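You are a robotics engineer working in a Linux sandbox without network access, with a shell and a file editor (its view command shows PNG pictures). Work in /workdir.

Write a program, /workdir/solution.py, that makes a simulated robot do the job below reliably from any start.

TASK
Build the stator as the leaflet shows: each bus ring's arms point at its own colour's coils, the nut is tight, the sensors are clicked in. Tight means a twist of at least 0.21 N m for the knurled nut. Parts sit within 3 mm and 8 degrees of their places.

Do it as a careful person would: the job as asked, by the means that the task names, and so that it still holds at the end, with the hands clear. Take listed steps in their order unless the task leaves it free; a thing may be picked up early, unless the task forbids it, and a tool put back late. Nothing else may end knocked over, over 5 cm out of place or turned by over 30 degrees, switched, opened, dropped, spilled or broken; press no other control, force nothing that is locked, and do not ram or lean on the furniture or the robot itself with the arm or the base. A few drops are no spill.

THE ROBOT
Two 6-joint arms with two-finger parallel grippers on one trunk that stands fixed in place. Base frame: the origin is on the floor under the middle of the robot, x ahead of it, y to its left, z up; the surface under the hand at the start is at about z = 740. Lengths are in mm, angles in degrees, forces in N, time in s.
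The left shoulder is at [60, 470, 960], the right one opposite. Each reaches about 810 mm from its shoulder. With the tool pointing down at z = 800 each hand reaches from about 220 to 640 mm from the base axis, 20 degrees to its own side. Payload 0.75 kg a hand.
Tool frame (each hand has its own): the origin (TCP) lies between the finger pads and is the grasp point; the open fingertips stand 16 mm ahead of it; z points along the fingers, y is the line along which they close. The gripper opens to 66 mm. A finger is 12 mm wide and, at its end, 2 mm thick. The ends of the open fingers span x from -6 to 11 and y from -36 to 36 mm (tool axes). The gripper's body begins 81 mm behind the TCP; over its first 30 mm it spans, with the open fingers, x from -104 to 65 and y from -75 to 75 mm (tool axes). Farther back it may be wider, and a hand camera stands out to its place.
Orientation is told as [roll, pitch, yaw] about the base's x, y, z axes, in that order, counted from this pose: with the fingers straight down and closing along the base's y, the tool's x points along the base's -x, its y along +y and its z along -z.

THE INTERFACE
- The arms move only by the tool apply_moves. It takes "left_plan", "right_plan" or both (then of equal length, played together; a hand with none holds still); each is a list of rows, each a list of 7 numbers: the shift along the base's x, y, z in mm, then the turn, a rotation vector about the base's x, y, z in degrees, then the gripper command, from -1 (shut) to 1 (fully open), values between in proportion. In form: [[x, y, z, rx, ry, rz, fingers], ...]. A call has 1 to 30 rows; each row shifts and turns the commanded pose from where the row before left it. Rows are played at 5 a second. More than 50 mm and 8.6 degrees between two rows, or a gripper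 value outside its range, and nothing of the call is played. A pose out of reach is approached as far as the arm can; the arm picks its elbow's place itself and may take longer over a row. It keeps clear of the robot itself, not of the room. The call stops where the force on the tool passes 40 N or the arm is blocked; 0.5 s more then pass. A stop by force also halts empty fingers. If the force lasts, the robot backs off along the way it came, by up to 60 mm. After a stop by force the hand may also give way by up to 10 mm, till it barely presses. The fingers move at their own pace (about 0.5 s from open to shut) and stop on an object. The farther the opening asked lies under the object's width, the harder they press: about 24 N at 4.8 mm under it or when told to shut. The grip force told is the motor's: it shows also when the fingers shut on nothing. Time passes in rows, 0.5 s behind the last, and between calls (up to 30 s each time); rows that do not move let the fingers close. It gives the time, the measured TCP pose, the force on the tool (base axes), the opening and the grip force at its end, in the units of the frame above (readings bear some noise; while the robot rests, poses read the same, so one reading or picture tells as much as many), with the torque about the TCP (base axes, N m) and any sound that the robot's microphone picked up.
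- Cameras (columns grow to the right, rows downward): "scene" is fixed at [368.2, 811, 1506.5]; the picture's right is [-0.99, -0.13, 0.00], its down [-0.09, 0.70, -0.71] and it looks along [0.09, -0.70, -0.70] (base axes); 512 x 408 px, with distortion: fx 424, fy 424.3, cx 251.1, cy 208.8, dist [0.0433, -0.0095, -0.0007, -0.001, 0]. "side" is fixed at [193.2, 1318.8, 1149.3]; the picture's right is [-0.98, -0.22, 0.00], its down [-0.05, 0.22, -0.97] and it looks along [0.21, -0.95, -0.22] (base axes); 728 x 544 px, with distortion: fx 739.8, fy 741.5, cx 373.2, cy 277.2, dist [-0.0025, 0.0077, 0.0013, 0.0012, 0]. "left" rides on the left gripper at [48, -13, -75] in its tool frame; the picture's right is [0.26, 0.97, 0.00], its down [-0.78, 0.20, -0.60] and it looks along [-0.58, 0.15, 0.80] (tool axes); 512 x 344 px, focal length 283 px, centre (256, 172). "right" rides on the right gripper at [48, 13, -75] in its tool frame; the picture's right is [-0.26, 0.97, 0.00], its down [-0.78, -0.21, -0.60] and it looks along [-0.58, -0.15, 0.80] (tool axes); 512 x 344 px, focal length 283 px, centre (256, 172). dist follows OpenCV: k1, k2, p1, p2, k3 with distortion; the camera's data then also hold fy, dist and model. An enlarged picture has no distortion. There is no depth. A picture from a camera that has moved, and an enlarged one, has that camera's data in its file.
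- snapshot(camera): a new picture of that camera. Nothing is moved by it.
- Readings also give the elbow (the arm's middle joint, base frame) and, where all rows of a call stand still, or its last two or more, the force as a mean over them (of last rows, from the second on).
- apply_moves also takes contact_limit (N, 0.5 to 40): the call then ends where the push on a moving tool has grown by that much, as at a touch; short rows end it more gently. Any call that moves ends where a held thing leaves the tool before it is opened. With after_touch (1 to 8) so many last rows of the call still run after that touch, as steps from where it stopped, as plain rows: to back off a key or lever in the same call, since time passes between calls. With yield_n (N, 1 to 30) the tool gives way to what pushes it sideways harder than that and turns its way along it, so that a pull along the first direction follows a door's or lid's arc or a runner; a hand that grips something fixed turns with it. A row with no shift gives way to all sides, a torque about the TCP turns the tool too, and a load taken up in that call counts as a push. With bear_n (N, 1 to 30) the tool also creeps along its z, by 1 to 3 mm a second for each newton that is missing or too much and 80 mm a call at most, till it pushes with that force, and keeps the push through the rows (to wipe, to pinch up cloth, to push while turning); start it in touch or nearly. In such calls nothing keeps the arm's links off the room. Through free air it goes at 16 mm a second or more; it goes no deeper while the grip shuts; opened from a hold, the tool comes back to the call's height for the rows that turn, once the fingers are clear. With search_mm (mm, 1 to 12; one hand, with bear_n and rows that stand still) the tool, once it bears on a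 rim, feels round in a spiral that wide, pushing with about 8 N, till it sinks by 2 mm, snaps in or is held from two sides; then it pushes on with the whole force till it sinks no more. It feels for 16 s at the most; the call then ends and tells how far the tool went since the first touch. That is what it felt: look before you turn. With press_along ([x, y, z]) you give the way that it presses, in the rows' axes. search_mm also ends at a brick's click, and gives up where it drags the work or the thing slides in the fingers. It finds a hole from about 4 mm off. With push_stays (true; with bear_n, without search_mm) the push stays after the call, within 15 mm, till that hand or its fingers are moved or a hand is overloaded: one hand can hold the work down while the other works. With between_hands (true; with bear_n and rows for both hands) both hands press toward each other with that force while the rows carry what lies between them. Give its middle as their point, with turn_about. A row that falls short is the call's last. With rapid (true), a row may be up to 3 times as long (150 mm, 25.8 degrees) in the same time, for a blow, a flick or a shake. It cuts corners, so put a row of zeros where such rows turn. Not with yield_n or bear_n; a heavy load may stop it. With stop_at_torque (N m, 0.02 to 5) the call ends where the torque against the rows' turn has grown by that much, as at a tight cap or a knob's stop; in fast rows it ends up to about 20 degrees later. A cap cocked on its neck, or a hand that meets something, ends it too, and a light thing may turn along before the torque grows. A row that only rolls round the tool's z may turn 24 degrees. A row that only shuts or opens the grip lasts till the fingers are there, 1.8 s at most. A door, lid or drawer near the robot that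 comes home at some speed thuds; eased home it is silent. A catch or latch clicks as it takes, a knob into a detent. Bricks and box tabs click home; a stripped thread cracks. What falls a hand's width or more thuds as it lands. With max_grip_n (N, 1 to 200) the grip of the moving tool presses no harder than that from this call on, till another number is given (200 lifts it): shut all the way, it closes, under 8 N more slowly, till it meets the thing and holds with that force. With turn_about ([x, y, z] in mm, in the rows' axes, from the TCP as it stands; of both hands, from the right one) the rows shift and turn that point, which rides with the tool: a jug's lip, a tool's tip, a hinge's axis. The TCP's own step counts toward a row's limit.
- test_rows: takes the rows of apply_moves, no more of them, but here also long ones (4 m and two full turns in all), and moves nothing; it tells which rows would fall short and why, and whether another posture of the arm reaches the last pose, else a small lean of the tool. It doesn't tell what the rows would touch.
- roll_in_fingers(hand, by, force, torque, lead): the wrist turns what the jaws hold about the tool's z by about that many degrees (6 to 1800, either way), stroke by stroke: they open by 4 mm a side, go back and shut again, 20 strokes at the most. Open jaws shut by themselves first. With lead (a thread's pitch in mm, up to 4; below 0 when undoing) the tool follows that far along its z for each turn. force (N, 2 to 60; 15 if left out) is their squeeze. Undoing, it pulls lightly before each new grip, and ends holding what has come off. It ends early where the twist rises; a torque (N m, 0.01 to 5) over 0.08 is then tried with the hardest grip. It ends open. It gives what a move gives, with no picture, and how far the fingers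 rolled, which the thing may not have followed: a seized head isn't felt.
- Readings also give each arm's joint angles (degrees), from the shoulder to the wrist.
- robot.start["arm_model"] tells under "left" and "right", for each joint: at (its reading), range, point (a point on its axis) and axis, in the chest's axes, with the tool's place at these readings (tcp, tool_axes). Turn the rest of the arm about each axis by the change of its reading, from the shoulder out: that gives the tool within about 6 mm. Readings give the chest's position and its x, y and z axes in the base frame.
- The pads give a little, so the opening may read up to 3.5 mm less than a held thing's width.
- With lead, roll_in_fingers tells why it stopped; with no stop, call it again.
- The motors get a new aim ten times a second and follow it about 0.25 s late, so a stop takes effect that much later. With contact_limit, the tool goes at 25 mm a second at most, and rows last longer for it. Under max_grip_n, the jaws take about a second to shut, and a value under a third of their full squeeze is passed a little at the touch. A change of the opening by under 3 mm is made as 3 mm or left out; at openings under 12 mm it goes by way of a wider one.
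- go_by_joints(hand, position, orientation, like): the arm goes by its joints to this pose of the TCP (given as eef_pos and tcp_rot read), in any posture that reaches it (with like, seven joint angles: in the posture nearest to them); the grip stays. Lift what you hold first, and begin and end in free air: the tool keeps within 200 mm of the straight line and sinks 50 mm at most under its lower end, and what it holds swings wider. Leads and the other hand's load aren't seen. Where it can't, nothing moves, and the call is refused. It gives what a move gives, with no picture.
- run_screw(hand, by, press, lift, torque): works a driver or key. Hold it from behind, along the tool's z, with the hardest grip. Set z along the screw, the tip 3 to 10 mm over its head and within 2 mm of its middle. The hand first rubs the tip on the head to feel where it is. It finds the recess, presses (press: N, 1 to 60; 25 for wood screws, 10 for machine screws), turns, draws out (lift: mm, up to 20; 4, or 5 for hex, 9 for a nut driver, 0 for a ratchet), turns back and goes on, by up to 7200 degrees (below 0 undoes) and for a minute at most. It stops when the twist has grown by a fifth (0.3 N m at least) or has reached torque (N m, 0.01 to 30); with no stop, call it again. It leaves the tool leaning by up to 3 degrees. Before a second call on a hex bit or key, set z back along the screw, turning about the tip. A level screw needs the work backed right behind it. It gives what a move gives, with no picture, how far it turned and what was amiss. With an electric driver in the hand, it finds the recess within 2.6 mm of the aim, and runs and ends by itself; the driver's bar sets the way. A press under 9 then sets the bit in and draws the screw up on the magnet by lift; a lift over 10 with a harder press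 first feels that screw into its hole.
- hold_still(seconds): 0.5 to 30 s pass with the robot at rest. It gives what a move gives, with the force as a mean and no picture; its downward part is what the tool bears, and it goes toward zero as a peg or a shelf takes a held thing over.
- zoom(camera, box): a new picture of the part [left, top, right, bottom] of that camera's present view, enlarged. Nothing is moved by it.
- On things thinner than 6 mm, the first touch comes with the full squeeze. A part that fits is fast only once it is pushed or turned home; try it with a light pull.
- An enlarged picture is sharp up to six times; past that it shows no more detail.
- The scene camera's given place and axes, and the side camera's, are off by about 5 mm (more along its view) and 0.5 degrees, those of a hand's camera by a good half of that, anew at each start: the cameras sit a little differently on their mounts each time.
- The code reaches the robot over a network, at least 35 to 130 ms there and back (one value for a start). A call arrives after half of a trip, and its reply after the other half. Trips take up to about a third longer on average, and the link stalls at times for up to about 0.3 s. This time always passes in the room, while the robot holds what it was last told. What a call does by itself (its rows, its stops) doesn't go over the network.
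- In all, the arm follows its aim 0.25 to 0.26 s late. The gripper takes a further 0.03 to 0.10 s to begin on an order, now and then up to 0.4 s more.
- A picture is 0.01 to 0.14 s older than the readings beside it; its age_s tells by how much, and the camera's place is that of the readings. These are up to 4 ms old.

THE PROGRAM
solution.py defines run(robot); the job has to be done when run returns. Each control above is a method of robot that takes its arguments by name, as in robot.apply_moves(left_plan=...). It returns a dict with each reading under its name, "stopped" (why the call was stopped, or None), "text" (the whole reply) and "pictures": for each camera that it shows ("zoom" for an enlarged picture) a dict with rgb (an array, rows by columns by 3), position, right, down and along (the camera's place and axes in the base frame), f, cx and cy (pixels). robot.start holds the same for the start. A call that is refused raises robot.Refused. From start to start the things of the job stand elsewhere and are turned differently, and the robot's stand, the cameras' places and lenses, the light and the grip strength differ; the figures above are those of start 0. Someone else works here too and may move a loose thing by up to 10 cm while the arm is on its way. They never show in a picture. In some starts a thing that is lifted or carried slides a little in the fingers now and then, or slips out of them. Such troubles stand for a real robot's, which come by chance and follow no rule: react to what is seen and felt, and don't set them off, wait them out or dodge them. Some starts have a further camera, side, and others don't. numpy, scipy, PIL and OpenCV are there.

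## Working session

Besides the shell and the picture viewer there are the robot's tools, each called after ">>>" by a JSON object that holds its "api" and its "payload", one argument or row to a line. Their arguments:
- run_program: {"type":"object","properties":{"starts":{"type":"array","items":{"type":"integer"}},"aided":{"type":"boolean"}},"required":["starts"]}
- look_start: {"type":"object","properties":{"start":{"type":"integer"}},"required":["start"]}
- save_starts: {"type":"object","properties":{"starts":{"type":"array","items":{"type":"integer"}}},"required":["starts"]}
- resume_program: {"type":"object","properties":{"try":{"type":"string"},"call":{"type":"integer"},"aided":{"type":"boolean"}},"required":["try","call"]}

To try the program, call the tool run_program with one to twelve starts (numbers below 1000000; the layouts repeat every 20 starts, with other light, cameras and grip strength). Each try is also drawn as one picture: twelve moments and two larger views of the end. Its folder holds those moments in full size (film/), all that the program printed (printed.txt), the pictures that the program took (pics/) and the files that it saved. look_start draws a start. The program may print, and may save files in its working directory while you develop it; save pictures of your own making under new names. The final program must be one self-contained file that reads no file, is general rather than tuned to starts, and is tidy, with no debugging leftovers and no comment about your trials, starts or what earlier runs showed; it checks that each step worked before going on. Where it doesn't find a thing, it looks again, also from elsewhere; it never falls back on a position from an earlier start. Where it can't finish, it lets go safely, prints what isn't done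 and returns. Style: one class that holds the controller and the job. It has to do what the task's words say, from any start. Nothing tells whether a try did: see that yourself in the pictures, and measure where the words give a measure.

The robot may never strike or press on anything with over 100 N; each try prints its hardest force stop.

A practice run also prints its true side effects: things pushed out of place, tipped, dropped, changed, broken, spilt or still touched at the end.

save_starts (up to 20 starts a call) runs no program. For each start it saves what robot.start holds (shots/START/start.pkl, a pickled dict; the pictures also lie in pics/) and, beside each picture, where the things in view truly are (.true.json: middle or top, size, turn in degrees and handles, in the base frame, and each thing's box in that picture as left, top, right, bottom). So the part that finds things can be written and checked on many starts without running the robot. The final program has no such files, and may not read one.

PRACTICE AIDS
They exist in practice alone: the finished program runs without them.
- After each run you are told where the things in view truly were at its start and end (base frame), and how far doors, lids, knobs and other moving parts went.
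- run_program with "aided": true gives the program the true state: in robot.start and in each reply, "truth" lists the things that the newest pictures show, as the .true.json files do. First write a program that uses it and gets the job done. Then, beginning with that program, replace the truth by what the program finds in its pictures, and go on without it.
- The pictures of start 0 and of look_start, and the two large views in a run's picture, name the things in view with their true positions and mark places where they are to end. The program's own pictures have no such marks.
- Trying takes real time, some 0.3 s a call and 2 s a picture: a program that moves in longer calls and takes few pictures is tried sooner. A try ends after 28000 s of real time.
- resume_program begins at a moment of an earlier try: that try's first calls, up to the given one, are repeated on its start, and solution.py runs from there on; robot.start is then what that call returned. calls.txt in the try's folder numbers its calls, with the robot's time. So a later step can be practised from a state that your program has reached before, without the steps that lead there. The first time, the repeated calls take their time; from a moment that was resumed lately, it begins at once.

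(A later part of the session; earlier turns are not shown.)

>>> {"api": "run_program", "payload": {
  "starts": [0,1,2,5,7,14,15,4]
}}

```text
start 0: the program ran to its end; ended at 221 s after 148 calls; force stops 8, the hardest at 40 N; side effects: none; picture: runs/022_start0/film.png
truly, at the start (base frame, mm): stator back iron middle [528.0, 38.0, 789.0], turned -98.0 degrees; red coil middle [425.0, 252.0, 752.0], turned 91.0 degrees; red coil middle [458.0, -210.0, 752.0], turned 95.0 degrees; yellow coil middle [307.0, 183.0, 752.0], turned 138.0 degrees; yellow coil middle [379.0, -202.0, 752.0], turned -89.0 degrees; blue coil middle [528.0, 401.0, 752.0], turned -104.0 degrees; blue coil middle [369.0, -303.0, 752.0], turned 118.0 degrees; red coil middle [318.0, 298.0, 752.0], turned -95.0 degrees; red coil middle [445.0, -297.0, 752.0], turned -19.0 degrees; yellow coil middle [404.0, 340.0, 752.0], turned 170.0 degrees; yellow coil middle [353.0, -75.0, 752.0], turned -173.0 degrees; blue coil middle [428.0, 421.0, 752.0], turned -152.0 degrees; blue coil middle [489.0, -135.0, 752.0], turned 18.0 degrees; red bus ring middle [582.0, 296.0, 744.0], turned -109.0 degrees; yellow bus ring middle [656.0, 436.0, 744.0], turned -163.0 degrees; blue bus ring middle [528.0, 196.0, 744.0], turned 92.0 degrees
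truly, at the end (base frame, mm): stator back iron middle [505.0, 59.0, 789.0], turned -91.0 degrees; red coil middle [425.0, 252.0, 752.0], turned 91.0 degrees; red coil middle [458.0, -210.0, 752.0], turned 95.0 degrees; yellow coil middle [307.0, 183.0, 752.0], turned 138.0 degrees; yellow coil middle [379.0, -202.0, 752.0], turned -89.0 degrees; blue coil middle [528.0, 401.0, 752.0], turned -104.0 degrees; blue coil middle [369.0, -303.0, 752.0], turned 118.0 degrees; red coil middle [318.0, 298.0, 752.0], turned -95.0 degrees; red coil middle [445.0, -297.0, 752.0], turned -19.0 degrees; yellow coil middle [404.0, 340.0, 752.0], turned 170.0 degrees; yellow coil middle [353.0, -75.0, 752.0], turned -173.0 degrees; blue coil middle [428.0, 421.0, 752.0], turned -152.0 degrees; blue coil middle [489.0, -135.0, 752.0], turned 18.0 degrees; red bus ring middle [582.0, 296.0, 744.0], turned -109.0 degrees; yellow bus ring middle [656.0, 436.0, 744.0], turned -163.0 degrees; blue bus ring middle [520.0, 215.0, 744.0], turned 89.0 degrees
  49.9   TROUBLE stopped in row 3 (left hand): the force on the tool passed its limit at 40 N (the readings ar
  69.7   TROUBLE stopped in row 3 (left hand): the force on the tool passed its limit at 40 N (the readings ar
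  89.6   TROUBLE stopped in row 3 (left hand): the force on the tool passed its limit at 40 N (the readings ar
 106.8   TROUBLE stopped in row 3 (left hand): the force on the tool passed its limit at 40 N (the readings ar
END seated 0 pics 26 cpu 28

start 1: the program ran to its end; ended at 1174 s after 767 calls; force stops 0; side effects: none; picture: runs/022_start1/film.png
truly, at the start (base frame, mm): stator back iron middle [430.0, 140.0, 789.0], turned -90.0 degrees; red coil middle [451.0, 304.0, 752.0], turned 176.0 degrees; red coil middle [413.0, -99.0, 752.0], turned 67.0 degrees; yellow coil middle [354.0, 330.0, 752.0], turned 83.0 degrees; yellow coil middle [290.0, -97.0, 752.0], turned -22.0 degrees; blue coil middle [435.0, 495.0, 752.0], turned 55.0 degrees; blue coil middle [324.0, -268.0, 752.0], turned 160.0 degrees; red coil middle [288.0, 402.0, 752.0], turned -139.0 degrees; red coil middle [348.0, -172.0, 752.0], turned -104.0 degrees; yellow coil middle [424.0, 402.0, 752.0], turned -88.0 degrees; yellow coil middle [277.0, 31.0, 752.0], turned 10.0 degrees; blue coil middle [384.0, 575.0, 752.0], turned 112.0 degrees; blue coil middle [483.0, -19.0, 752.0], turned 64.0 degrees; red bus ring middle [626.0, 419.0, 744.0], turned 120.0 degrees; yellow bus ring middle [662.0, 560.0, 744.0], turned 168.0 degrees; blue bus ring middle [566.0, 302.0, 744.0], turned -176.0 degrees
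truly, at the end (base frame, mm): stator back iron middle [430.0, 140.0, 789.0], turned -90.0 degrees; red coil middle [387.0, 156.0, 766.0], turned 75.0 degrees; red coil middle [509.0, 124.0, 766.0], turned -105.0 degrees; yellow coil middle [492.0, 185.0, 766.0], turned -45.0 degrees; yellow coil middle [403.0, 96.0, 766.0], turned 135.0 degrees; blue coil middle [493.0, 95.0, 766.0], turned -134.0 degrees; blue coil middle [431.0, 201.0, 766.0], turned 14.0 degrees; red coil middle [386.0, 124.0, 766.0], turned 105.0 degrees; red coil middle [510.0, 156.0, 766.0], turned -75.0 degrees; yellow coil middle [464.0, 202.0, 766.0], turned -15.0 degrees; yellow coil middle [431.0, 79.0, 766.0], turned 165.0 degrees; blue coil middle [464.0, 79.0, 766.0], turned -165.0 degrees; blue coil middle [403.0, 185.0, 766.0], turned 45.0 degrees; red bus ring middle [448.0, 140.0, 787.0], turned -92.0 degrees; yellow bus ring middle [448.0, 140.0, 796.0], turned -32.0 degrees; blue bus ring middle [448.0, 140.0, 805.0], turned 26.0 degrees
1087.6   TROUBLE no way to take the sensor
1099.9   TROUBLE no way to take the sensor
1108.2   TROUBLE no way to take the sensor
1118.0   TROUBLE no way to take the sensor
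END seated 19 pics 111 cpu 167

start 2: the program ran to its end; ended at 1116 s after 757 calls; force stops 4, the hardest at 40 N; side effects: none; picture: runs/022_start2/film.png
truly, at the start (base frame, mm): stator back iron middle [475.0, 161.0, 789.0], turned 93.0 degrees; red coil middle [427.0, 356.0, 752.0], turned 48.0 degrees; red coil middle [516.0, 3.0, 752.0], turned -77.0 degrees; yellow coil middle [320.0, 246.0, 752.0], turned -91.0 degrees; yellow coil middle [313.0, -72.0, 752.0], turned -88.0 degrees; blue coil middle [402.0, 527.0, 752.0], turned -113.0 degrees; blue coil middle [283.0, -175.0, 752.0], turned 86.0 degrees; red coil middle [333.0, 383.0, 752.0], turned -62.0 degrees; red coil middle [416.0, -51.0, 752.0], turned -87.0 degrees; yellow coil middle [417.0, 443.0, 752.0], turned 80.0 degrees; yellow coil middle [311.0, -1.0, 752.0], turned -83.0 degrees; blue coil middle [325.0, 568.0, 752.0], turned 164.0 degrees; blue coil middle [420.0, 16.0, 752.0], turned -89.0 degrees; red bus ring middle [549.0, 463.0, 744.0], turned -71.0 degrees; yellow bus ring middle [497.0, 619.0, 744.0], turned 15.0 degrees; blue bus ring middle [545.0, 364.0, 744.0], turned -104.0 degrees
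truly, at the end (base frame, mm): stator back iron middle [445.0, 184.0, 789.0], turned 87.0 degrees; red coil middle [488.0, 166.0, 766.0], turned -108.0 degrees; red coil middle [365.0, 172.0, 766.0], turned 102.0 degrees; yellow coil middle [447.0, 246.0, 766.0], turned -18.0 degrees; yellow coil middle [381.0, 143.0, 766.0], turned 132.0 degrees; blue coil middle [385.0, 232.0, 766.0], turned 43.0 degrees; blue coil middle [469.0, 138.0, 766.0], turned -138.0 degrees; red coil middle [489.0, 199.0, 766.0], turned -78.0 degrees; red coil middle [367.0, 205.0, 766.0], turned 72.0 degrees; yellow coil middle [408.0, 125.0, 766.0], turned 162.0 degrees; yellow coil middle [474.0, 228.0, 766.0], turned -48.0 degrees; blue coil middle [441.0, 124.0, 766.0], turned -168.0 degrees; blue coil middle [414.0, 247.0, 766.0], turned 13.0 degrees; red bus ring middle [427.0, 185.0, 787.0], turned -95.0 degrees; yellow bus ring middle [427.0, 185.0, 796.0], turned -36.0 degrees; blue bus ring middle [427.0, 185.0, 805.0], turned -157.0 degrees
  74.0   TROUBLE stopped in row 4 (left hand): the force on the tool passed its limit at 40 N (the readings ar
  95.0   TROUBLE stopped in row 4 (left hand): the force on the tool passed its limit at 40 N (the readings ar
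 115.3   TROUBLE stopped in row 4 (left hand): the force on the tool passed its limit at 40 N (the readings ar
 136.1   TROUBLE stopped in row 5 (left hand): the force on the tool passed its limit at 40 N (the readings ar
END seated 19 pics 114 cpu 127

start 5: the program ran to its end; ended at 254 s after 159 calls; force stops 8, the hardest at 40 N; side effects: none; picture: runs/022_start5/film.png
truly, at the start (base frame, mm): stator back iron middle [541.0, 117.0, 789.0], turned 94.0 degrees; red coil middle [462.0, 268.0, 752.0], turned -59.0 degrees; red coil middle [469.0, -117.0, 752.0], turned 132.0 degrees; yellow coil middle [364.0, 286.0, 752.0], turned -63.0 degrees; yellow coil middle [317.0, -154.0, 752.0], turned -167.0 degrees; blue coil middle [449.0, 592.0, 752.0], turned -132.0 degrees; blue coil middle [336.0, -228.0, 752.0], turned 35.0 degrees; red coil middle [362.0, 367.0, 752.0], turned -115.0 degrees; red coil middle [424.0, -200.0, 752.0], turned 39.0 degrees; yellow coil middle [435.0, 408.0, 752.0], turned -88.0 degrees; yellow coil middle [330.0, 67.0, 752.0], turned -97.0 degrees; blue coil middle [468.0, 518.0, 752.0], turned 71.0 degrees; blue coil middle [396.0, -45.0, 752.0], turned -80.0 degrees; red bus ring middle [597.0, 409.0, 744.0], turned -77.0 degrees; yellow bus ring middle [734.0, 513.0, 744.0], turned 32.0 degrees; blue bus ring middle [608.0, 309.0, 744.0], turned -88.0 degrees
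truly, at the end (base frame, mm): stator back iron middle [495.0, 145.0, 789.0], turned 93.0 degrees; red coil middle [478.0, 309.0, 752.0], turned -89.0 degrees; red coil middle [469.0, -117.0, 752.0], turned 132.0 degrees; yellow coil middle [364.0, 286.0, 752.0], turned -63.0 degrees; yellow coil middle [317.0, -154.0, 752.0], turned -167.0 degrees; blue coil middle [449.0, 592.0, 752.0], turned -132.0 degrees; blue coil middle [336.0, -228.0, 752.0], turned 35.0 degrees; red coil middle [362.0, 367.0, 752.0], turned -115.0 degrees; red coil middle [424.0, -200.0, 752.0], turned 39.0 degrees; yellow coil middle [435.0, 408.0, 752.0], turned -88.0 degrees; yellow coil middle [280.0, -18.0, 752.0], turned -120.0 degrees; blue coil middle [468.0, 518.0, 752.0], turned 71.0 degrees; blue coil middle [396.0, -45.0, 752.0], turned -80.0 degrees; red bus ring middle [597.0, 409.0, 744.0], turned -77.0 degrees; yellow bus ring middle [734.0, 513.0, 744.0], turned 32.0 degrees; blue bus ring middle [608.0, 309.0, 744.0], turned -88.0 degrees
  65.5   TROUBLE stopped in row 3 (left hand): the force on the tool passed its limit at 40 N (the readings ar
  91.3   TROUBLE stopped in row 4 (left hand): the force on the tool passed its limit at 40 N (the readings ar
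 115.8   TROUBLE stopped in row 4 (left hand): the force on the tool passed its limit at 40 N (the readings ar
 140.8   TROUBLE stopped in row 4 (left hand): the force on the tool passed its limit at 40 N (the readings ar
END seated 0 pics 28 cpu 33

start 7: the program ran to its end; ended at 302 s after 185 calls; force stops 7, the hardest at 40 N; side effects: none; picture: runs/022_start7/film.png
truly, at the start (base frame, mm): stator back iron middle [466.0, 79.0, 789.0], turned -89.0 degrees; red coil middle [442.0, 226.0, 752.0], turned 43.0 degrees; red coil middle [552.0, -143.0, 752.0], turned -144.0 degrees; yellow coil middle [353.0, 228.0, 752.0], turned -101.0 degrees; yellow coil middle [308.0, -99.0, 752.0], turned -82.0 degrees; blue coil middle [510.0, 440.0, 752.0], turned -57.0 degrees; blue coil middle [355.0, -250.0, 752.0], turned 50.0 degrees; red coil middle [336.0, 380.0, 752.0], turned -178.0 degrees; red coil middle [433.0, -161.0, 752.0], turned -50.0 degrees; yellow coil middle [435.0, 316.0, 752.0], turned 126.0 degrees; yellow coil middle [297.0, 11.0, 752.0], turned 67.0 degrees; blue coil middle [421.0, 516.0, 752.0], turned 94.0 degrees; blue coil middle [464.0, -67.0, 752.0], turned -144.0 degrees; red bus ring middle [607.0, 347.0, 744.0], turned -111.0 degrees; yellow bus ring middle [552.0, 540.0, 744.0], turned 90.0 degrees; blue bus ring middle [560.0, 240.0, 744.0], turned 57.0 degrees
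truly, at the end (base frame, mm): stator back iron middle [447.0, 97.0, 789.0], turned -82.0 degrees; red coil middle [426.0, 254.0, 752.0], turned 21.0 degrees; red coil middle [552.0, -143.0, 752.0], turned -144.0 degrees; yellow coil middle [353.0, 228.0, 752.0], turned -101.0 degrees; yellow coil middle [308.0, -99.0, 752.0], turned -82.0 degrees; blue coil middle [510.0, 440.0, 752.0], turned -57.0 degrees; blue coil middle [355.0, -250.0, 752.0], turned 50.0 degrees; red coil middle [336.0, 380.0, 752.0], turned -178.0 degrees; red coil middle [433.0, -161.0, 752.0], turned -50.0 degrees; yellow coil middle [435.0, 318.0, 752.0], turned 124.0 degrees; yellow coil middle [260.0, -41.0, 752.0], turned 0.0 degrees; blue coil middle [421.0, 516.0, 752.0], turned 94.0 degrees; blue coil middle [464.0, -67.0, 752.0], turned -144.0 degrees; red bus ring middle [607.0, 347.0, 744.0], turned -111.0 degrees; yellow bus ring middle [552.0, 540.0, 744.0], turned 90.0 degrees; blue bus ring middle [560.0, 240.0, 744.0], turned 57.0 degrees
 124.0   TROUBLE stopped in row 3 (left hand): the force on the tool passed its limit at 40 N (the readings ar
 162.7   TROUBLE stopped in row 3 (left hand): the force on the tool passed its limit at 40 N (the readings ar
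 182.6   TROUBLE stopped in row 3 (left hand): the force on the tool passed its limit at 40 N (the readings ar
 201.6   TROUBLE stopped in row 3 (left hand): the force on the tool passed its limit at 40 N (the readings ar
END seated 0 pics 42 cpu 46

start 14: the program ran to its end; ended at 260 s after 176 calls; force stops 8, the hardest at 40 N; side effects: none; picture: runs/022_start14/film.png
truly, at the start (base frame, mm): stator back iron middle [557.0, 52.0, 789.0], turned -95.0 degrees; red coil middle [477.0, 203.0, 752.0], turned -74.0 degrees; red coil middle [556.0, -103.0, 752.0], turned 106.0 degrees; yellow coil middle [324.0, 113.0, 752.0], turned -122.0 degrees; yellow coil middle [396.0, -179.0, 752.0], turned 178.0 degrees; blue coil middle [478.0, 380.0, 752.0], turned -86.0 degrees; blue coil middle [412.0, -277.0, 752.0], turned 95.0 degrees; red coil middle [297.0, 287.0, 752.0], turned 86.0 degrees; red coil middle [501.0, -199.0, 752.0], turned 78.0 degrees; yellow coil middle [419.0, 282.0, 752.0], turned 95.0 degrees; yellow coil middle [364.0, -4.0, 752.0], turned 72.0 degrees; blue coil middle [409.0, 439.0, 752.0], turned -1.0 degrees; blue coil middle [484.0, -128.0, 752.0], turned 133.0 degrees; red bus ring middle [635.0, 286.0, 744.0], turned -97.0 degrees; yellow bus ring middle [627.0, 421.0, 744.0], turned -13.0 degrees; blue bus ring middle [568.0, 210.0, 744.0], turned -87.0 degrees
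truly, at the end (base frame, mm): stator back iron middle [535.0, 72.0, 789.0], turned -88.0 degrees; red coil middle [477.0, 203.0, 752.0], turned -74.0 degrees; red coil middle [556.0, -103.0, 752.0], turned 106.0 degrees; yellow coil middle [321.0, 225.0, 752.0], turned -89.0 degrees; yellow coil middle [396.0, -179.0, 752.0], turned 178.0 degrees; blue coil middle [478.0, 380.0, 752.0], turned -86.0 degrees; blue coil middle [412.0, -277.0, 752.0], turned 95.0 degrees; red coil middle [297.0, 287.0, 752.0], turned 86.0 degrees; red coil middle [501.0, -199.0, 752.0], turned 78.0 degrees; yellow coil middle [419.0, 282.0, 752.0], turned 95.0 degrees; yellow coil middle [282.0, -54.0, 752.0], turned -89.0 degrees; blue coil middle [409.0, 439.0, 752.0], turned -1.0 degrees; blue coil middle [484.0, -128.0, 752.0], turned 133.0 degrees; red bus ring middle [635.0, 286.0, 744.0], turned -97.0 degrees; yellow bus ring middle [627.0, 421.0, 744.0], turned -13.0 degrees; blue bus ring middle [558.0, 228.0, 744.0], turned 91.0 degrees
  90.5   TROUBLE stopped in row 3 (left hand): the force on the tool passed its limit at 40 N (the readings ar
 112.2   TROUBLE stopped in row 3 (left hand): the force on the tool passed its limit at 40 N (the readings ar
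 130.3   TROUBLE stopped in row 3 (left hand): the force on the tool passed its limit at 40 N (the readings ar
 150.5   TROUBLE stopped in row 3 (left hand): the force on the tool passed its limit at 40 N (the readings ar
END seated 0 pics 30 cpu 30

start 15: the program ran to its end; ended at 1150 s after 709 calls; force stops 0; side effects: none; picture: runs/022_start15/film.png
truly, at the start (base frame, mm): stator back iron middle [436.0, 145.0, 789.0], turned -93.0 degrees; red coil middle [445.0, 289.0, 752.0], turned -87.0 degrees; red coil middle [577.0, -64.0, 752.0], turned 100.0 degrees; yellow coil middle [335.0, 294.0, 752.0], turned -71.0 degrees; yellow coil middle [394.0, -91.0, 752.0], turned -71.0 degrees; blue coil middle [445.0, 473.0, 752.0], turned 8.0 degrees; blue coil middle [315.0, -179.0, 752.0], turned -73.0 degrees; red coil middle [323.0, 411.0, 752.0], turned -113.0 degrees; red coil middle [400.0, -220.0, 752.0], turned -115.0 degrees; yellow coil middle [443.0, 358.0, 752.0], turned 116.0 degrees; yellow coil middle [342.0, 0.0, 752.0], turned 173.0 degrees; blue coil middle [382.0, 567.0, 752.0], turned 135.0 degrees; blue coil middle [497.0, -2.0, 752.0], turned -177.0 degrees; red bus ring middle [550.0, 455.0, 744.0], turned -78.0 degrees; yellow bus ring middle [514.0, 600.0, 744.0], turned 12.0 degrees; blue bus ring middle [589.0, 301.0, 744.0], turned -100.0 degrees
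truly, at the end (base frame, mm): stator back iron middle [436.0, 145.0, 789.0], turned -93.0 degrees; red coil middle [393.0, 163.0, 766.0], turned 73.0 degrees; red coil middle [515.0, 158.0, 766.0], turned -77.0 degrees; yellow coil middle [435.0, 84.0, 766.0], turned 162.0 degrees; yellow coil middle [407.0, 101.0, 766.0], turned 132.0 degrees; blue coil middle [467.0, 82.0, 766.0], turned -167.0 degrees; blue coil middle [440.0, 206.0, 766.0], turned 13.0 degrees; red coil middle [392.0, 130.0, 766.0], turned 103.0 degrees; red coil middle [515.0, 125.0, 766.0], turned -108.0 degrees; yellow coil middle [473.0, 204.0, 766.0], turned -17.0 degrees; yellow coil middle [501.0, 187.0, 766.0], turned -47.0 degrees; blue coil middle [496.0, 97.0, 766.0], turned -137.0 degrees; blue coil middle [411.0, 191.0, 766.0], turned 43.0 degrees; red bus ring middle [454.0, 144.0, 787.0], turned 85.0 degrees; yellow bus ring middle [454.0, 144.0, 796.0], turned 145.0 degrees; blue bus ring middle [454.0, 144.0, 805.0], turned 24.0 degrees
 717.5   TROUBLE stopped in row 1 (right hand): the held thing left the tool; the commanded pose is now the me
END seated 20 pics 112 cpu 127

start 4: the program ran to its end; ended at 1153 s after 710 calls; force stops 0; side effects: none; picture: runs/022_start4/film.png
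truly, at the start (base frame, mm): stator back iron middle [435.0, 205.0, 789.0], turned -89.0 degrees; red coil middle [408.0, 350.0, 752.0], turned -79.0 degrees; red coil middle [509.0, 48.0, 752.0], turned 116.0 degrees; yellow coil middle [280.0, 367.0, 752.0], turned -102.0 degrees; yellow coil middle [390.0, -75.0, 752.0], turned 11.0 degrees; blue coil middle [382.0, 561.0, 752.0], turned 25.0 degrees; blue coil middle [326.0, -147.0, 752.0], turned 79.0 degrees; red coil middle [337.0, 460.0, 752.0], turned 90.0 degrees; red coil middle [412.0, -195.0, 752.0], turned -106.0 degrees; yellow coil middle [415.0, 478.0, 752.0], turned 110.0 degrees; yellow coil middle [325.0, 24.0, 752.0], turned -107.0 degrees; blue coil middle [391.0, 640.0, 752.0], turned 127.0 degrees; blue coil middle [421.0, 42.0, 752.0], turned -50.0 degrees; red bus ring middle [541.0, 451.0, 744.0], turned -99.0 degrees; yellow bus ring middle [582.0, 560.0, 744.0], turned -116.0 degrees; blue bus ring middle [520.0, 349.0, 744.0], turned -84.0 degrees
truly, at the end (base frame, mm): stator back iron middle [435.0, 205.0, 789.0], turned -89.0 degrees; red coil middle [391.0, 220.0, 766.0], turned 77.0 degrees; red coil middle [514.0, 223.0, 766.0], turned -74.0 degrees; yellow coil middle [468.0, 266.0, 766.0], turned -14.0 degrees; yellow coil middle [408.0, 160.0, 766.0], turned 136.0 degrees; blue coil middle [498.0, 161.0, 766.0], turned -134.0 degrees; blue coil middle [408.0, 249.0, 766.0], turned 46.0 degrees; red coil middle [391.0, 188.0, 766.0], turned 106.0 degrees; red coil middle [514.0, 189.0, 766.0], turned -103.0 degrees; yellow coil middle [496.0, 251.0, 766.0], turned -44.0 degrees; yellow coil middle [437.0, 144.0, 766.0], turned 166.0 degrees; blue coil middle [435.0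, 266.0, 766.0], turned 15.0 degrees; blue coil middle [470.0, 144.0, 766.0], turned -164.0 degrees; red bus ring middle [453.0, 205.0, 787.0], turned 89.0 degrees; yellow bus ring middle [453.0, 205.0, 796.0], turned -32.0 degrees; blue bus ring middle [453.0, 205.0, 805.0], turned -153.0 degrees
1041.4   TROUBLE no way to take the sensor
1055.1   TROUBLE no way to take the sensor
1068.3   TROUBLE no way to take the sensor
1080.6   TROUBLE no way to take the sensor
END seated 19 pics 105 cpu 173
```

```bash
cd /workdir; grep -n "HOP sensor" runs/022_start15/out.txt | head; awk '/HOP sensor/{f=1} f' runs/022_start15/out.txt | cut -c1-220 | head -120
```

```text
460: 931.1 HOP sensor#24 [ 559. -214.  743.] right cost 1.18 grasp 16 15.8 tilt 0 -> (array([400.,   0., 740.]), 'up 1.0')
470: 972.4 HOP sensor#24 [399.   0. 740.] left cost 0.00 grasp 16 15.8 tilt 0 -> ('seat', array([112., -40.,   6.]))
491:1011.8 HOP sensor#5 [ 542. -120.  745.] right cost 2.07 grasp 52 15.8 tilt 30 -> (array([380.,   0., 740.]), 'up 1.0')
499:1048.0 HOP sensor#5 [381.  -1. 740.] left cost 0.00 grasp 16 15.8 tilt 0 -> ('seat', array([112.,   0.,   6.]))
522:1080.8 HOP sensor#17 [ 420. -332.  745.] right cost 2.14 grasp 52 15.8 tilt 30 -> (array([320., -40., 740.]), 'up 1.0')
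530:1113.2 HOP sensor#17 [322. -39. 740.] left cost 0.00 grasp 16 15.8 tilt 0 -> ('seat', array([112.,  40.,   6.]))
 931.1 HOP sensor#24 [ 559. -214.  743.] right cost 1.18 grasp 16 15.8 tilt 0 -> (array([400.,   0., 740.]), 'up 1.0')
 951.6     pocket 98 -36 0.94 {'dark': 0.99}
 951.6     pocket 98 36 1.00 {'dark': 1.0}
 951.6   view 98 right tip [ 559.7 -215.2  811.4] seen 2 missing []
 957.9     shut right sensor#24 15.8 15.1 [-1.4  0.8 -1.1  0.  -0.3 -0. ]
 965.6     grip 99 sensor#24 0.70 68 [ 1.3  0.8  0.5  1.6  1.1 -1.6]
 965.6     sight 99 stator#0 0.65 416 [-0.1  0.4  0.4  0.5 -0.2  0. ] 12
 965.6   view 99 right tip [396.3  -1.3 788.3] seen 2 missing []
 968.9     down sensor#24 1 [-0.7 -0.1  0.   0.1  0.1 -0.1]
 972.4 call 599
 972.4 HOP sensor#24 [399.   0. 740.] left cost 0.00 grasp 16 15.8 tilt 0 -> ('seat', array([112., -40.,   6.]))
 984.6   view 100 left tip [398.3   0.8 805.5] seen 1 missing []
 991.0     shut left sensor#24 15.8 14.8 [-0.2 -0.7  2.1  0.1  0.1 -0.1]
 997.6     grip 101 sensor#24 0.59 56 [-0.5 -0.5  0.6 -0.7  1.3  1. ]
 997.6     sight 101 stator#0 0.63 888 [ 0.3 -0.   0.1 -0.1 -0.1  0. ] 2
 997.6   view 101 left tip [345.2 186.8 797.6] seen 2 missing []
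 999.9     aligned sensor#24 [ 0.  -0.4 -0.8 -0.4  0.2  0.3]
1000.9     press 21.0 5 0 -1.8 [ 0.3  0.7 -1.8  0.   0.1  0.4] [3.2, -3.9, 5.2]
1002.0     press 11.2 3 0.0 3.4 [ 0.5  0.2  3.4 -0.1 -0.1 -0. ] [-0.2, 1.1, 17.7]
1003.0   EXTRA {'heard': 'snap'}
1003.0     press 6.6 4 0.0 7.0 [ 0.7  0.2  7.  -0.2 -0.2 -0.1] [-3.0, 2.4, 28.2]
1003.9     press 13.6 8 0.0 0.1 [ 0.5  0.3  0.1 -0.1 -0.1 -0.1] [-5.8, 6.1, 14.3]
1004.7     press 13.7 12 0.0 -0.1 [ 0.5  0.3 -0.1 -0.  -0.1 -0.1] [-4.4, 5.0, 17.1]
1005.6     press 13.6 16 0.0 0.0 [ 0.6  0.3  0.   0.1  0.1 -0. ] [-5.2, 6.7, 21.0]
1006.4     press 13.6 20 0.0 0.0 [0.4 0.4 0.  0.1 0.2 0.1] [7.5, -4.8, 13.0]
1007.4     press 13.6 24 0.0 -0.0 [ 0.3  0.4 -0.   0.1 -0.2 -0. ] [6.4, -7.6, 14.7]
1008.2     press 13.6 28 0.0 -0.1 [ 0.3  0.4 -0.1 -0.1 -0.1 -0. ] [-4.4, 4.1, 28.1]
1011.8     sight 102 stator#0 0.60 1171 [-0.2 -0.1  0.4 -0.   0.   0. ] 1
1011.8   view 102 left tip [344.8 187.8 809.7] seen 1 missing []
1011.8     seated 102 sensor#24 0.59 62 [-0.3 -0.   6.5 -0.1 -0.4 -0.4] 0.75
1011.8 call 626
1011.8 HOP sensor#5 [ 542. -120.  745.] right cost 2.07 grasp 52 15.8 tilt 30 -> (array([380.,   0., 740.]), 'up 1.0')
1033.0     sight 103 sensor#5 0.68 107 [ 1.2 -1.2 -0.1 -1.2 -1.1  0.1] 11
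1033.0   view 103 right tip [ 493.1 -121.8  784.3] seen 1 missing []
1036.7     shut right sensor#5 15.8 14.8 [ 0.5  0.7  0.2 -0.3  0.1  0.3]
1041.6     grip 104 sensor#5 0.68 95 [ 1.  -0.  -2.4 -0.3 -5.7 -0.7]
1041.6   view 104 right tip [379.4   0.5 788.6] seen 3 missing []
1044.4     down sensor#5 1 [ 0.4 -0.4  1.4 -0.1  0.1  0.1]
1048.0 call 640
1048.0 HOP sensor#5 [381.  -1. 740.] left cost 0.00 grasp 16 15.8 tilt 0 -> ('seat', array([112.,   0.,   6.]))
1057.2     sight 105 stator#0 0.49 586 [-0.1 -0.  -0.6  0.2 -0.1 -0. ] 4
1057.2     pocket 105 0 0.74 {}
1057.2     pocket 105 36 0.55 {'mat': 1.0}
1057.2   view 105 left tip [379.7  -1.4 809.4] seen 3 missing []
1061.0     shut left sensor#5 15.8 14.8 [-0.1  0.7 -1.5  0.1  0.3 -0.5]
1065.1     grip 106 sensor#5 0.59 67 [ 0.1 -0.5 -0.9 -0.9  1.8  0.7]
1065.1     sight 106 stator#0 0.59 797 [ 0.3  0.2  0.3 -0.1  0.1  0.1] 3
1065.1   view 106 left tip [344.  148.5 800.9] seen 2 missing []
1069.2     aligned sensor#5 [ 0.3  0.8 -1.1  0.3 -0.  -0.2]
1070.3     press 21.0 5 0 -2.2 [ 0.   0.7 -2.2 -0.1  0.3  0.3] [3.0, -3.2, 4.3]
1071.5   EXTRA {'heard': 'snap'}
1071.5     press 10.8 3 0.0 4.6 [ 0.4 -0.   4.6 -0.  -0.1  0.4] [-1.3, 0.8, 17.3]
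1072.5     press 7.3 4 0.0 7.2 [ 0.6 -0.2  7.2 -0.1 -0.1  0.3] [-2.4, 2.7, 25.6]
1073.4     press 14.5 8 0.0 -0.1 [ 0.5 -0.  -0.1 -0.   0.2  0.3] [-6.8, 7.8, 19.7]
1074.2     press 14.5 12 0.0 0.1 [ 0.3  0.1  0.1 -0.   0.2  0.3] [4.1, -5.2, 5.8]
1075.1     press 14.6 16 0.0 0.0 [ 0.2  0.2 -0.  -0.1  0.2  0.2] [7.5, -8.3, 7.3]
1075.9     press 14.6 20 0.0 -0.1 [-0.   0.3 -0.1 -0.2  0.1  0.2] [7.3, -9.4, 11.2]
1076.8     press 14.5 24 0.0 -0.1 [-0.3  0.2 -0.1 -0.  -0.   0.3] [-3.9, 3.0, 26.8]
1077.6     press 14.3 28 0.0 -0.1 [-0.3  0.2 -0.1 -0.   0.1  0.1] [-4.6, 3.6, 27.9]
1080.8   view 107 left tip [343.7 147.  814.4] seen 1 missing []
1080.8     seated 107 sensor#5 0.58 62 [-0.2  0.   6.5 -0.1 -0.4 -0.2] 0.75
1080.8 call 666
1080.8 HOP sensor#17 [ 420. -332.  745.] right cost 2.14 grasp 52 15.8 tilt 30 -> (array([320., -40., 740.]), 'up 1.0')
1096.2     sight 108 sensor#17 0.66 102 [ 0.9 -0.4 -0.8 -1.5 -1.   0.1] 8
1096.2   view 108 right tip [ 448.9 -372.2  783.4] seen 1 missing []
1100.0     shut right sensor#17 15.8 14.8 [-0.8  0.3 -0.1  0.  -0.2 -0. ]
1107.0     grip 109 sensor#17 0.64 67 [-3.   1.1  1.5  0.  -8.  -1.5]
1107.0   view 109 right tip [317.5 -36.9 790.4] seen 2 missing []
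1110.0     down sensor#17 1 [ 1.5  0.1  2.8  0.3 -0.   0.1]
1113.2 call 680
1113.2 HOP sensor#17 [322. -39. 740.] left cost 0.00 grasp 16 15.8 tilt 0 -> ('seat', array([112.,  40.,   6.]))
1122.3   view 110 left tip [320.3 -41.7 810.5] seen 1 missing []
1126.8     shut left sensor#17 15.8 14.8 [ 0.1  2.2 -1.8  0.   0.6 -0.5]
1130.2     grip 111 sensor#17 0.57 60 [ 0.4 -0.8  0.7 -1.2  1.9  1.4]
1130.2     sight 111 stator#0 0.58 812 [ 0.3  0.3  0.   0.1 -0.1 -0. ] 1
1130.2   view 111 left tip [342.2 107.8 801.3] seen 2 missing []
1134.2     aligned sensor#17 [ 1.   0.7  0.5  0.1 -0.   0.2]
1135.2     press 21.0 5 0 -3.4 [-0.1  0.6 -3.4 -0.   0.3  0. ] [1.9, -1.6, 3.9]
1136.3     press 9.6 3 0.0 5.1 [ 0.4 -0.2  5.1 -0.2  0.1  0.2] [0.0, 0.3, 19.4]
1137.3   EXTRA {'heard': 'snap'}
1137.3     press 6.7 4 0.0 7.1 [ 0.6  0.1  7.1 -0.4  0.   0.2] [-0.7, 1.7, 22.0]
1138.2     press 13.8 8 0.0 -0.0 [ 0.5  0.2  0.  -0.4  0.   0.2] [-6.0, 7.5, 11.0]
1139.0     press 13.8 12 0.0 0.0 [ 0.5  0.1  0.  -0.1  0.2  0.3] [-5.5, 6.5, 15.2]
1139.9     press 13.8 16 0.0 -0.0 [ 0.1  0.3 -0.   0.  -0.2  0.4] [8.5, -10.5, 7.2]
1140.7     press 13.8 20 0.0 0.0 [ 0.2  0.2  0.  -0.1 -0.1  0.3] [-4.6, 5.6, 21.6]
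1141.6     press 13.8 24 0.0 -0.1 [ 0.2  0.2 -0.1 -0.2  0.1  0.2] [-4.2, 5.0, 27.5]
1142.4     press 13.7 28 0.0 -0.1 [ 0.1  0.3 -0.1 -0.1  0.1  0.3] [0.9, -1.2, 31.7]
1145.6   view 112 left tip [342.8 105.4 812.5] seen 1 missing []
1145.6     seated 112 sensor#17 0.58 62 [-0.3 -0.2  6.3  0.2 -0.3 -0.3] 0.75
END seated 20 pics 112 cpu 127
```

View /workdir/runs/022_start15/film.png

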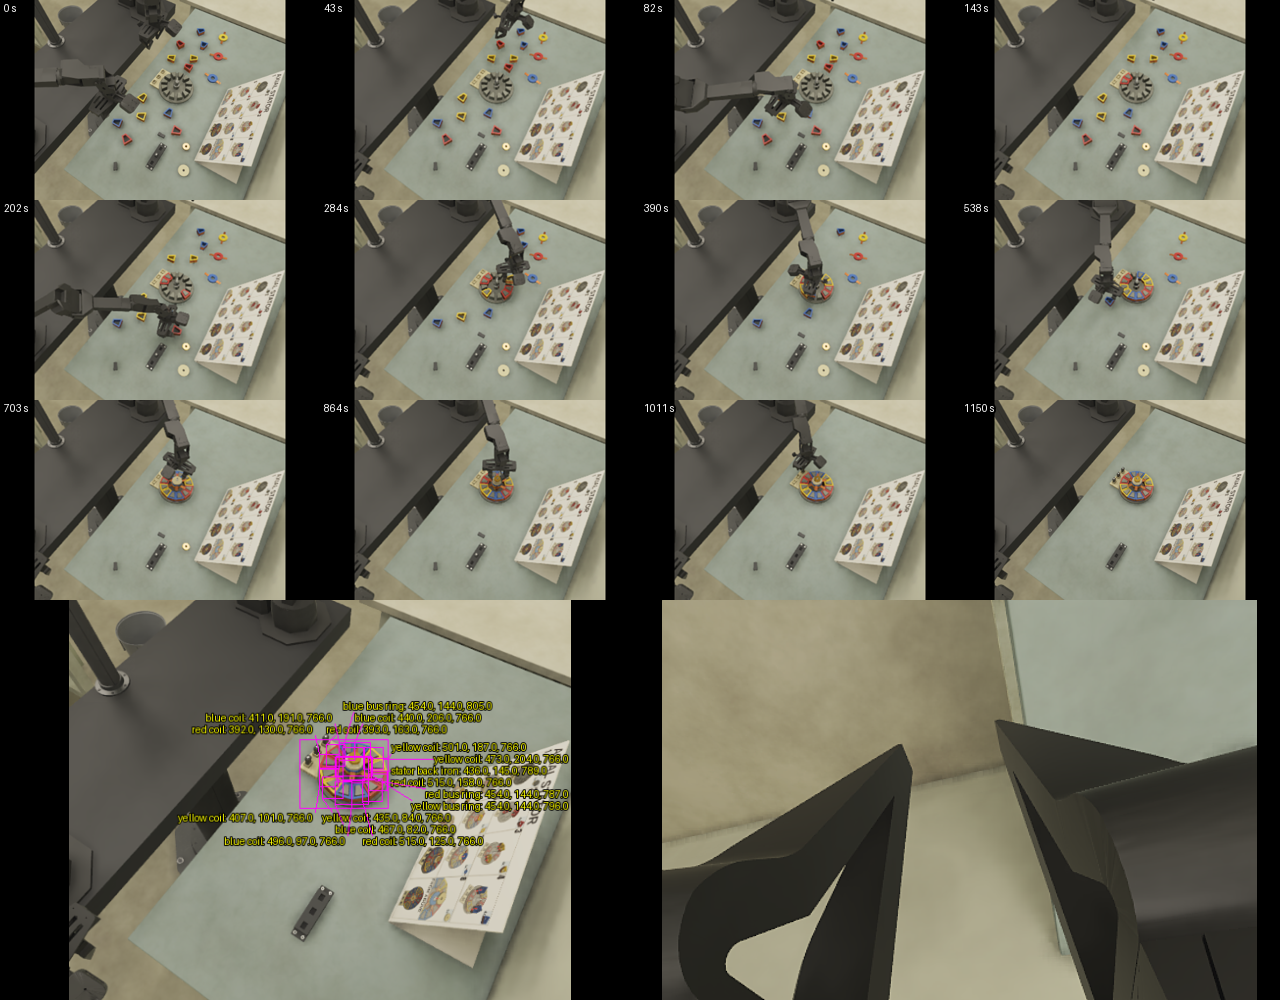

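```bash
cd /workdir; for s in 1 4 2; do echo == $s; awk '/HOP sensor/{f=1} f' runs/022_start$s/out.txt | grep -v "press\|sight\|aligned" | cut -c1-200 | head -48; done
```

```text
== 1
 900.5 HOP sensor#6 [384. -51. 745.] right cost 2.97 grasp 49 15.8 tilt 0 -> (array([400., -43., 745.]), 'up 0.0')
 917.7   view 90 right tip [381.  -23.1 784.8] seen 2 missing []
 922.0     shut right sensor#6 15.8 14.9 [-1.7 -2.  -3.1  0.1 -0.4  0.3]
 928.9     grip 91 sensor#6 0.63 94 [-3.8  0.3  1.1  0.7  6.8 -3.6]
 928.9   view 91 right tip [399.3 -72.4 771.8] seen 1 missing []
 931.7     down sensor#6 1 [ 0.7 -0.3  2.  -0.1  0.1  0.3]
 934.8 call 640
 934.8 HOP sensor#6 [401. -43. 745.] right cost 1.97 grasp 52 15.8 tilt 30 -> (array([360., -20., 740.]), 'up 1.0')
 946.3   view 92 right tip [400.7 -93.  780.7] seen 1 missing []
 949.8     shut right sensor#6 15.8 14.9 [ 0.1  0.8  0.5 -0.1 -0.1  0.1]
 957.3     grip 93 sensor#6 0.77 89 [-2.6 -0.1 -0.9 -0.4  0.9 -3.4]
 957.3   view 93 right tip [358.4 -19.7 787.8] seen 2 missing []
 960.0     down sensor#6 1 [ 0.2  0.3  1.2 -0.1  0.1 -0.2]
 963.0 call 653
 963.0 HOP sensor#6 [360. -20. 740.] left cost 0.00 grasp 16 15.8 tilt 0 -> ('seat', array([112., -40.,   6.]))
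 972.2     pocket 94 -36 0.53 {}
 972.2     pocket 94 0 0.58 {'mat': 1.0}
 972.2     pocket 94 36 0.58 {'mat': 1.0}
 972.2   view 94 left tip [357.9 -18.2 807. ] seen 3 missing []
 975.7     shut left sensor#6 15.8 14.9 [ 2.2  0.1  2.  -0.3  0.5  0.3]
 979.8     grip 95 sensor#6 0.55 52 [ 0.4 -0.2  1.4 -0.2  1.6 -0.4]
 979.8   view 95 left tip [330.9 176.8 801.1] seen 2 missing []
 984.1   EXTRA {'heard': 'snap'}
 992.2   view 96 left tip [330.  178.3 808.8] seen 1 missing [('sensor', None)]
 992.2     seated 96 sensor#6 0.55 60 [-0.2  0.   7.1 -0.  -0.2  0.1] 0.76
 992.2 call 676
 992.2 HOP sensor#14 [ 404. -297.  745.] right cost 3.13 grasp 49 15.8 tilt 0 -> (array([ 403., -280.,  745.]), 'up 0.0')
1008.6   view 97 right tip [ 375.3 -300.3  786.4] seen 1 missing []
1012.2     shut right sensor#14 15.8 14.9 [ 0.6 -0.8  0.2 -0.1  0.1 -0. ]
1019.1     grip 98 sensor#14 0.57 59 [-3.2  0.6 -1.9 -1.3 -8.2 -0.2]
1019.1   view 98 right tip [ 428.7 -279.7  765.7] seen 1 missing []
1022.6     down sensor#14 1 [ 1.2  0.6  7.7  0.2 -0.1 -0.1]
1026.6 call 691
1026.6 HOP sensor#14 [ 404. -279.  745.] right cost 2.10 grasp 52 15.8 tilt 30 -> (array([320., -40., 740.]), 'up 1.0')
1035.3   view 99 right tip [ 452.3 -279.1  782.9] seen 1 missing []
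1038.8     shut right sensor#14 15.8 14.9 [ 0.7  1.6 -1.4 -0.2  0.  -0.1]
1045.1     grip 100 sensor#14 0.76 67 [-2.3  0.   1.1 -0.7 -0.4 -0.3]
1045.1   view 100 right tip [318.1 -42.9 788.4] seen 2 missing []
1047.5     down sensor#14 1 [ 1.1  1.1  1.3  0.1 -0.3 -0.1]
1050.3 call 704
1050.3 HOP sensor#14 [321. -39. 740.] left cost 0.00 grasp 16 15.8 tilt 0 -> ('seat', array([112.,   0.,   6.]))
1059.5     pocket 101 -36 0.57 {}
1059.5     pocket 101 0 0.54 {'mat': 1.0}
1059.5   view 101 left tip [320.8 -39.6 807.9] seen 3 missing []
1063.6     shut left sensor#14 15.8 14.9 [-0.6  0.  -1.5 -0.2 -0.1 -0.2]
1067.3     grip 102 sensor#14 0.60 55 [-1.1 -0.1  1.4  0.1  1.4 -0.1]
1067.3   view 102 left tip [333.7 136.3 802.8] seen 2 missing []
1079.3   EXTRA {'heard': 'snap'}
== 4
 874.0 HOP sensor#6 [548. -36. 745.] right cost 2.16 grasp 52 15.8 tilt 30 -> (array([460.,  60., 740.]), 'up 1.0')
 896.0   view 86 right tip [506.8 -62.2 782.1] seen 2 missing []
 899.7     shut right sensor#6 15.8 14.8 [ 1.1  0.9 -0.1 -0.2  0.   0.6]
 905.5     grip 87 sensor#6 0.62 66 [-0.4 -0.3 -0.7 -0.2 -0.  -0.3]
 905.5   view 87 right tip [459.3  61.6 787.7] seen 2 missing []
 908.3     down sensor#6 1 [ 0.7  1.4  0.8  0.2 -0.1  0. ]
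 911.5 call 593
 911.5 HOP sensor#6 [461.  62. 740.] left cost 0.00 grasp 5 15.8 tilt 0 -> ('seat', array([112., -40.,   6.]))
 920.5   view 88 left tip [460.9  57.2 810.7] seen 2 missing []
 926.1     shut left sensor#6 15.8 14.8 [-1.2 -0.1  1.8 -0.1  0.   0.2]
 936.9     grip 89 sensor#6 0.59 57 [ 0.9 -0.1  2.5 -0.1 -2.1  0.3]
 936.9   view 89 left tip [333.2 243.5 800.8] seen 2 missing []
 944.0   EXTRA {'heard': 'snap'}
 953.7   view 90 left tip [335.9 241.2 808.5] seen 1 missing [('sensor', None)]
 953.7     seated 90 sensor#6 0.61 74 [ 0.   0.2  6.4  0.2  0.6 -0.7] 0.78
 953.7 call 621
 953.7 HOP sensor#21 [ 435. -146.  745.] right cost 3.05 grasp 49 15.8 tilt 0 -> (array([ 428., -175.,  745.]), 'up 0.0')
 970.5     pocket 91 -36 0.67 {'mat': 1.0}
 970.5     pocket 91 36 0.72 {'mat': 1.0}
 970.5   view 91 right tip [ 460.6 -131.9  787.5] seen 2 missing []
 974.2     shut right sensor#21 15.8 14.8 [-0.6 -0.2  1.7 -0.  -0.2  0.4]
 978.6     grip 92 sensor#21 0.68 92 [-0.7  0.1  0.6  0.4  5.3 -0.4]
 978.6   view 92 right tip [ 416.  -148.9  766.1] seen 1 missing []
 982.1     down sensor#21 1 [-0.3  0.5  2.1  0.1 -0.1 -0.1]
 985.3 call 636
 985.3 HOP sensor#21 [ 428. -174.  745.] right cost 2.05 grasp 52 15.8 tilt 30 -> (array([360., -20., 740.]), 'up 1.0')
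 994.5   view 93 right tip [ 403.  -129.3  784.4] seen 1 missing []
 998.2     shut right sensor#21 15.8 14.8 [0.  1.2 0.2 0.1 0.1 0.2]
1003.0     grip 94 sensor#21 0.60 83 [-2.2 -0.1  0.9 -1.7 -6.  -3.3]
1003.0   view 94 right tip [361.1 -18.9 787.7] seen 2 missing []
1006.5     down sensor#21 1 [ 0.4 -0.3  2.4 -0.1  0.1  0.1]
1009.7 call 650
1009.7 HOP sensor#21 [361. -20. 740.] left cost 0.00 grasp 16 15.8 tilt 0 -> ('seat', array([112.,   0.,   6.]))
1018.4     pocket 95 -36 0.45 {'mat': 1.0}
1018.4     pocket 95 0 0.57 {'mat': 1.0}
1018.4     pocket 95 36 0.62 {'mat': 1.0}
1018.4   view 95 left tip [361.9 -23.  805.6] seen 2 missing []
1023.9     shut left sensor#21 15.8 14.8 [-0.1  0.7 -0.  -0.3 -0.6 -0.3]
1027.5     grip 96 sensor#21 0.49 71 [ 2.6  0.4 -0.6  1.5 -4.8  0.7]
1027.5   view 96 left tip [334.3 203.9 799.2] seen 2 missing []
1032.0   EXTRA {'heard': 'snap'}
1041.4   view 97 left tip [336.7 199.5 810.5] seen 1 missing [('sensor', None)]
1041.4     seated 97 sensor#21 0.61 76 [-0.1 -0.3  7.2 -0.5 -0.  -0.7] 0.76
1041.4 call 676
1041.4 HOP sensor#7 [ 579. -159.  745.] left cost inf grasp 0 15.8 tilt 38 -> (array([420.,  20., 740.]), 'up 1.0')
1041.4   TROUBLE no way to take the sensor
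1055.1   view 98 left tip [285.7 340.2 940.4] seen 1 missing []
1055.1 call 680
== 2
 942.0 HOP sensor#13 [ 419. -102.  745.] right cost 2.00 grasp 52 15.8 tilt 30 -> (array([360., -20., 740.]), 'up 1.0')
 962.2   view 102 right tip [ 415.3 -150.   783.8] seen 1 missing []
 966.5     shut right sensor#13 15.8 15.0 [ 0.8 -0.2 -0.1  0.2 -0.1 -0.1]
 974.3     grip 103 sensor#13 0.73 76 [-1.8  0.2  2.1 -0.2 -3.5 -2.9]
 974.3   view 103 right tip [361.5 -17.3 790.8] seen 2 missing []
 977.2     down sensor#13 1 [ 0.4  0.9  2.5  0.5 -0.4  0.5]
 980.2 call 677
 980.2 HOP sensor#13 [361. -19. 740.] left cost 0.00 grasp 16 15.8 tilt 0 -> ('seat', array([112.,   0.,   6.]))
 989.2     pocket 104 -36 0.47 {'mat': 1.0}
 989.2     pocket 104 0 0.57 {'mat': 1.0}
 989.2   view 104 left tip [357.1 -20.9 809.2] seen 2 missing []
 994.3     shut left sensor#13 15.8 15.0 [-0.9  0.1 -0.3 -0.1 -0.2  0.1]
1000.2     grip 105 sensor#13 0.52 68 [ 1.3 -0.2  1.7 -0.6  1.5 -0. ]
1000.2   view 105 left tip [538.7 179.  801.9] seen 2 missing []
1004.9   EXTRA {'heard': 'snap'}
1012.9   view 106 left tip [537.2 179.2 810.9] seen 1 missing [('sensor', None)]
1012.9     seated 106 sensor#13 0.58 62 [-0.3 -0.   6.6 -0.  -0.7  0. ] 0.84
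1012.9 call 702
1012.9 HOP sensor#15 [ 408. -191.  745.] right cost 2.05 grasp 52 15.8 tilt 30 -> (array([320., -40., 740.]), 'up 1.0')
1029.9   view 107 right tip [ 458.2 -188.8  786.7] seen 1 missing []
1036.1     shut right sensor#15 15.8 15.0 [-1.7 -0.7 -2.5 -0.1 -0.1  0.2]
1042.6     grip 108 sensor#15 0.68 71 [-1.   0.5  1.5 -0.1 -6.4 -1.3]
1042.6   view 108 right tip [319.1 -38.8 790.7] seen 2 missing []
1045.2     down sensor#15 1 [ 0.6  0.3  3.5  0.1  0.6 -0.2]
1048.2 call 719
1048.2 HOP sensor#15 [321. -39. 740.] left cost 0.00 grasp 16 15.8 tilt 0 -> ('seat', array([112.,  40.,   6.]))
1057.1   view 109 left tip [318.7 -37.9 806.9] seen 1 missing []
1060.6     shut left sensor#15 15.8 15.0 [-1.2 -1.1  0.2 -0.  -0.4  0. ]
1064.9     grip 110 sensor#15 0.59 68 [ 0.6 -0.3 -0.2 -0.2  0.5  0.5]
1064.9   view 110 left tip [545.1 222.  802.1] seen 2 missing []
1073.5   EXTRA {'heard': 'snap'}
1078.1   view 111 left tip [541.6 218.8 812. ] seen 1 missing [('sensor', None)]
1078.1     seated 111 sensor#15 0.62 62 [ 0.  -0.   7.8 -0.2 -0.1 -0.1] 0.79
1078.1 call 743
1078.1 HOP sensor#7 [531. -43. 745.] left cost inf grasp 0 15.8 tilt 38 -> (array([280., 160., 740.]), 'up 1.0')
1078.1   TROUBLE no way to take the sensor
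1088.4   view 112 left tip [357.2 174.5 940.6] seen 1 missing []
1088.4 call 747
1088.4 HOP sensor#7 [531. -43. 745.] left cost inf grasp 0 15.8 tilt 38 -> (array([280., 160., 740.]), 'up 1.0')
1088.4   TROUBLE no way to take the sensor
1100.7   view 113 left tip [285.7 337.4 940.2] seen 1 missing []
1100.7 call 751
1100.7 HOP sensor#7 [531. -43. 745.] left cost inf grasp 0 15.8 tilt 38 -> (array([280., 160., 740.]), 'up 1.0')
1100.7   TROUBLE no way to take the sensor
1112.2     discover 114 sensor [585. 168.] 0.57 dark [0.74, 0.67, 0.0, 0.59, 1.14]
1112.2     discover 114 sensor [587. 214.] 0.57 dark [0.75, 0.64, 0.0, 0.58, 1.13]
1112.2   view 114 left tip [244.4 286.9 938.7] seen 3 missing []
END seated 19 pics 114 cpu 127
```

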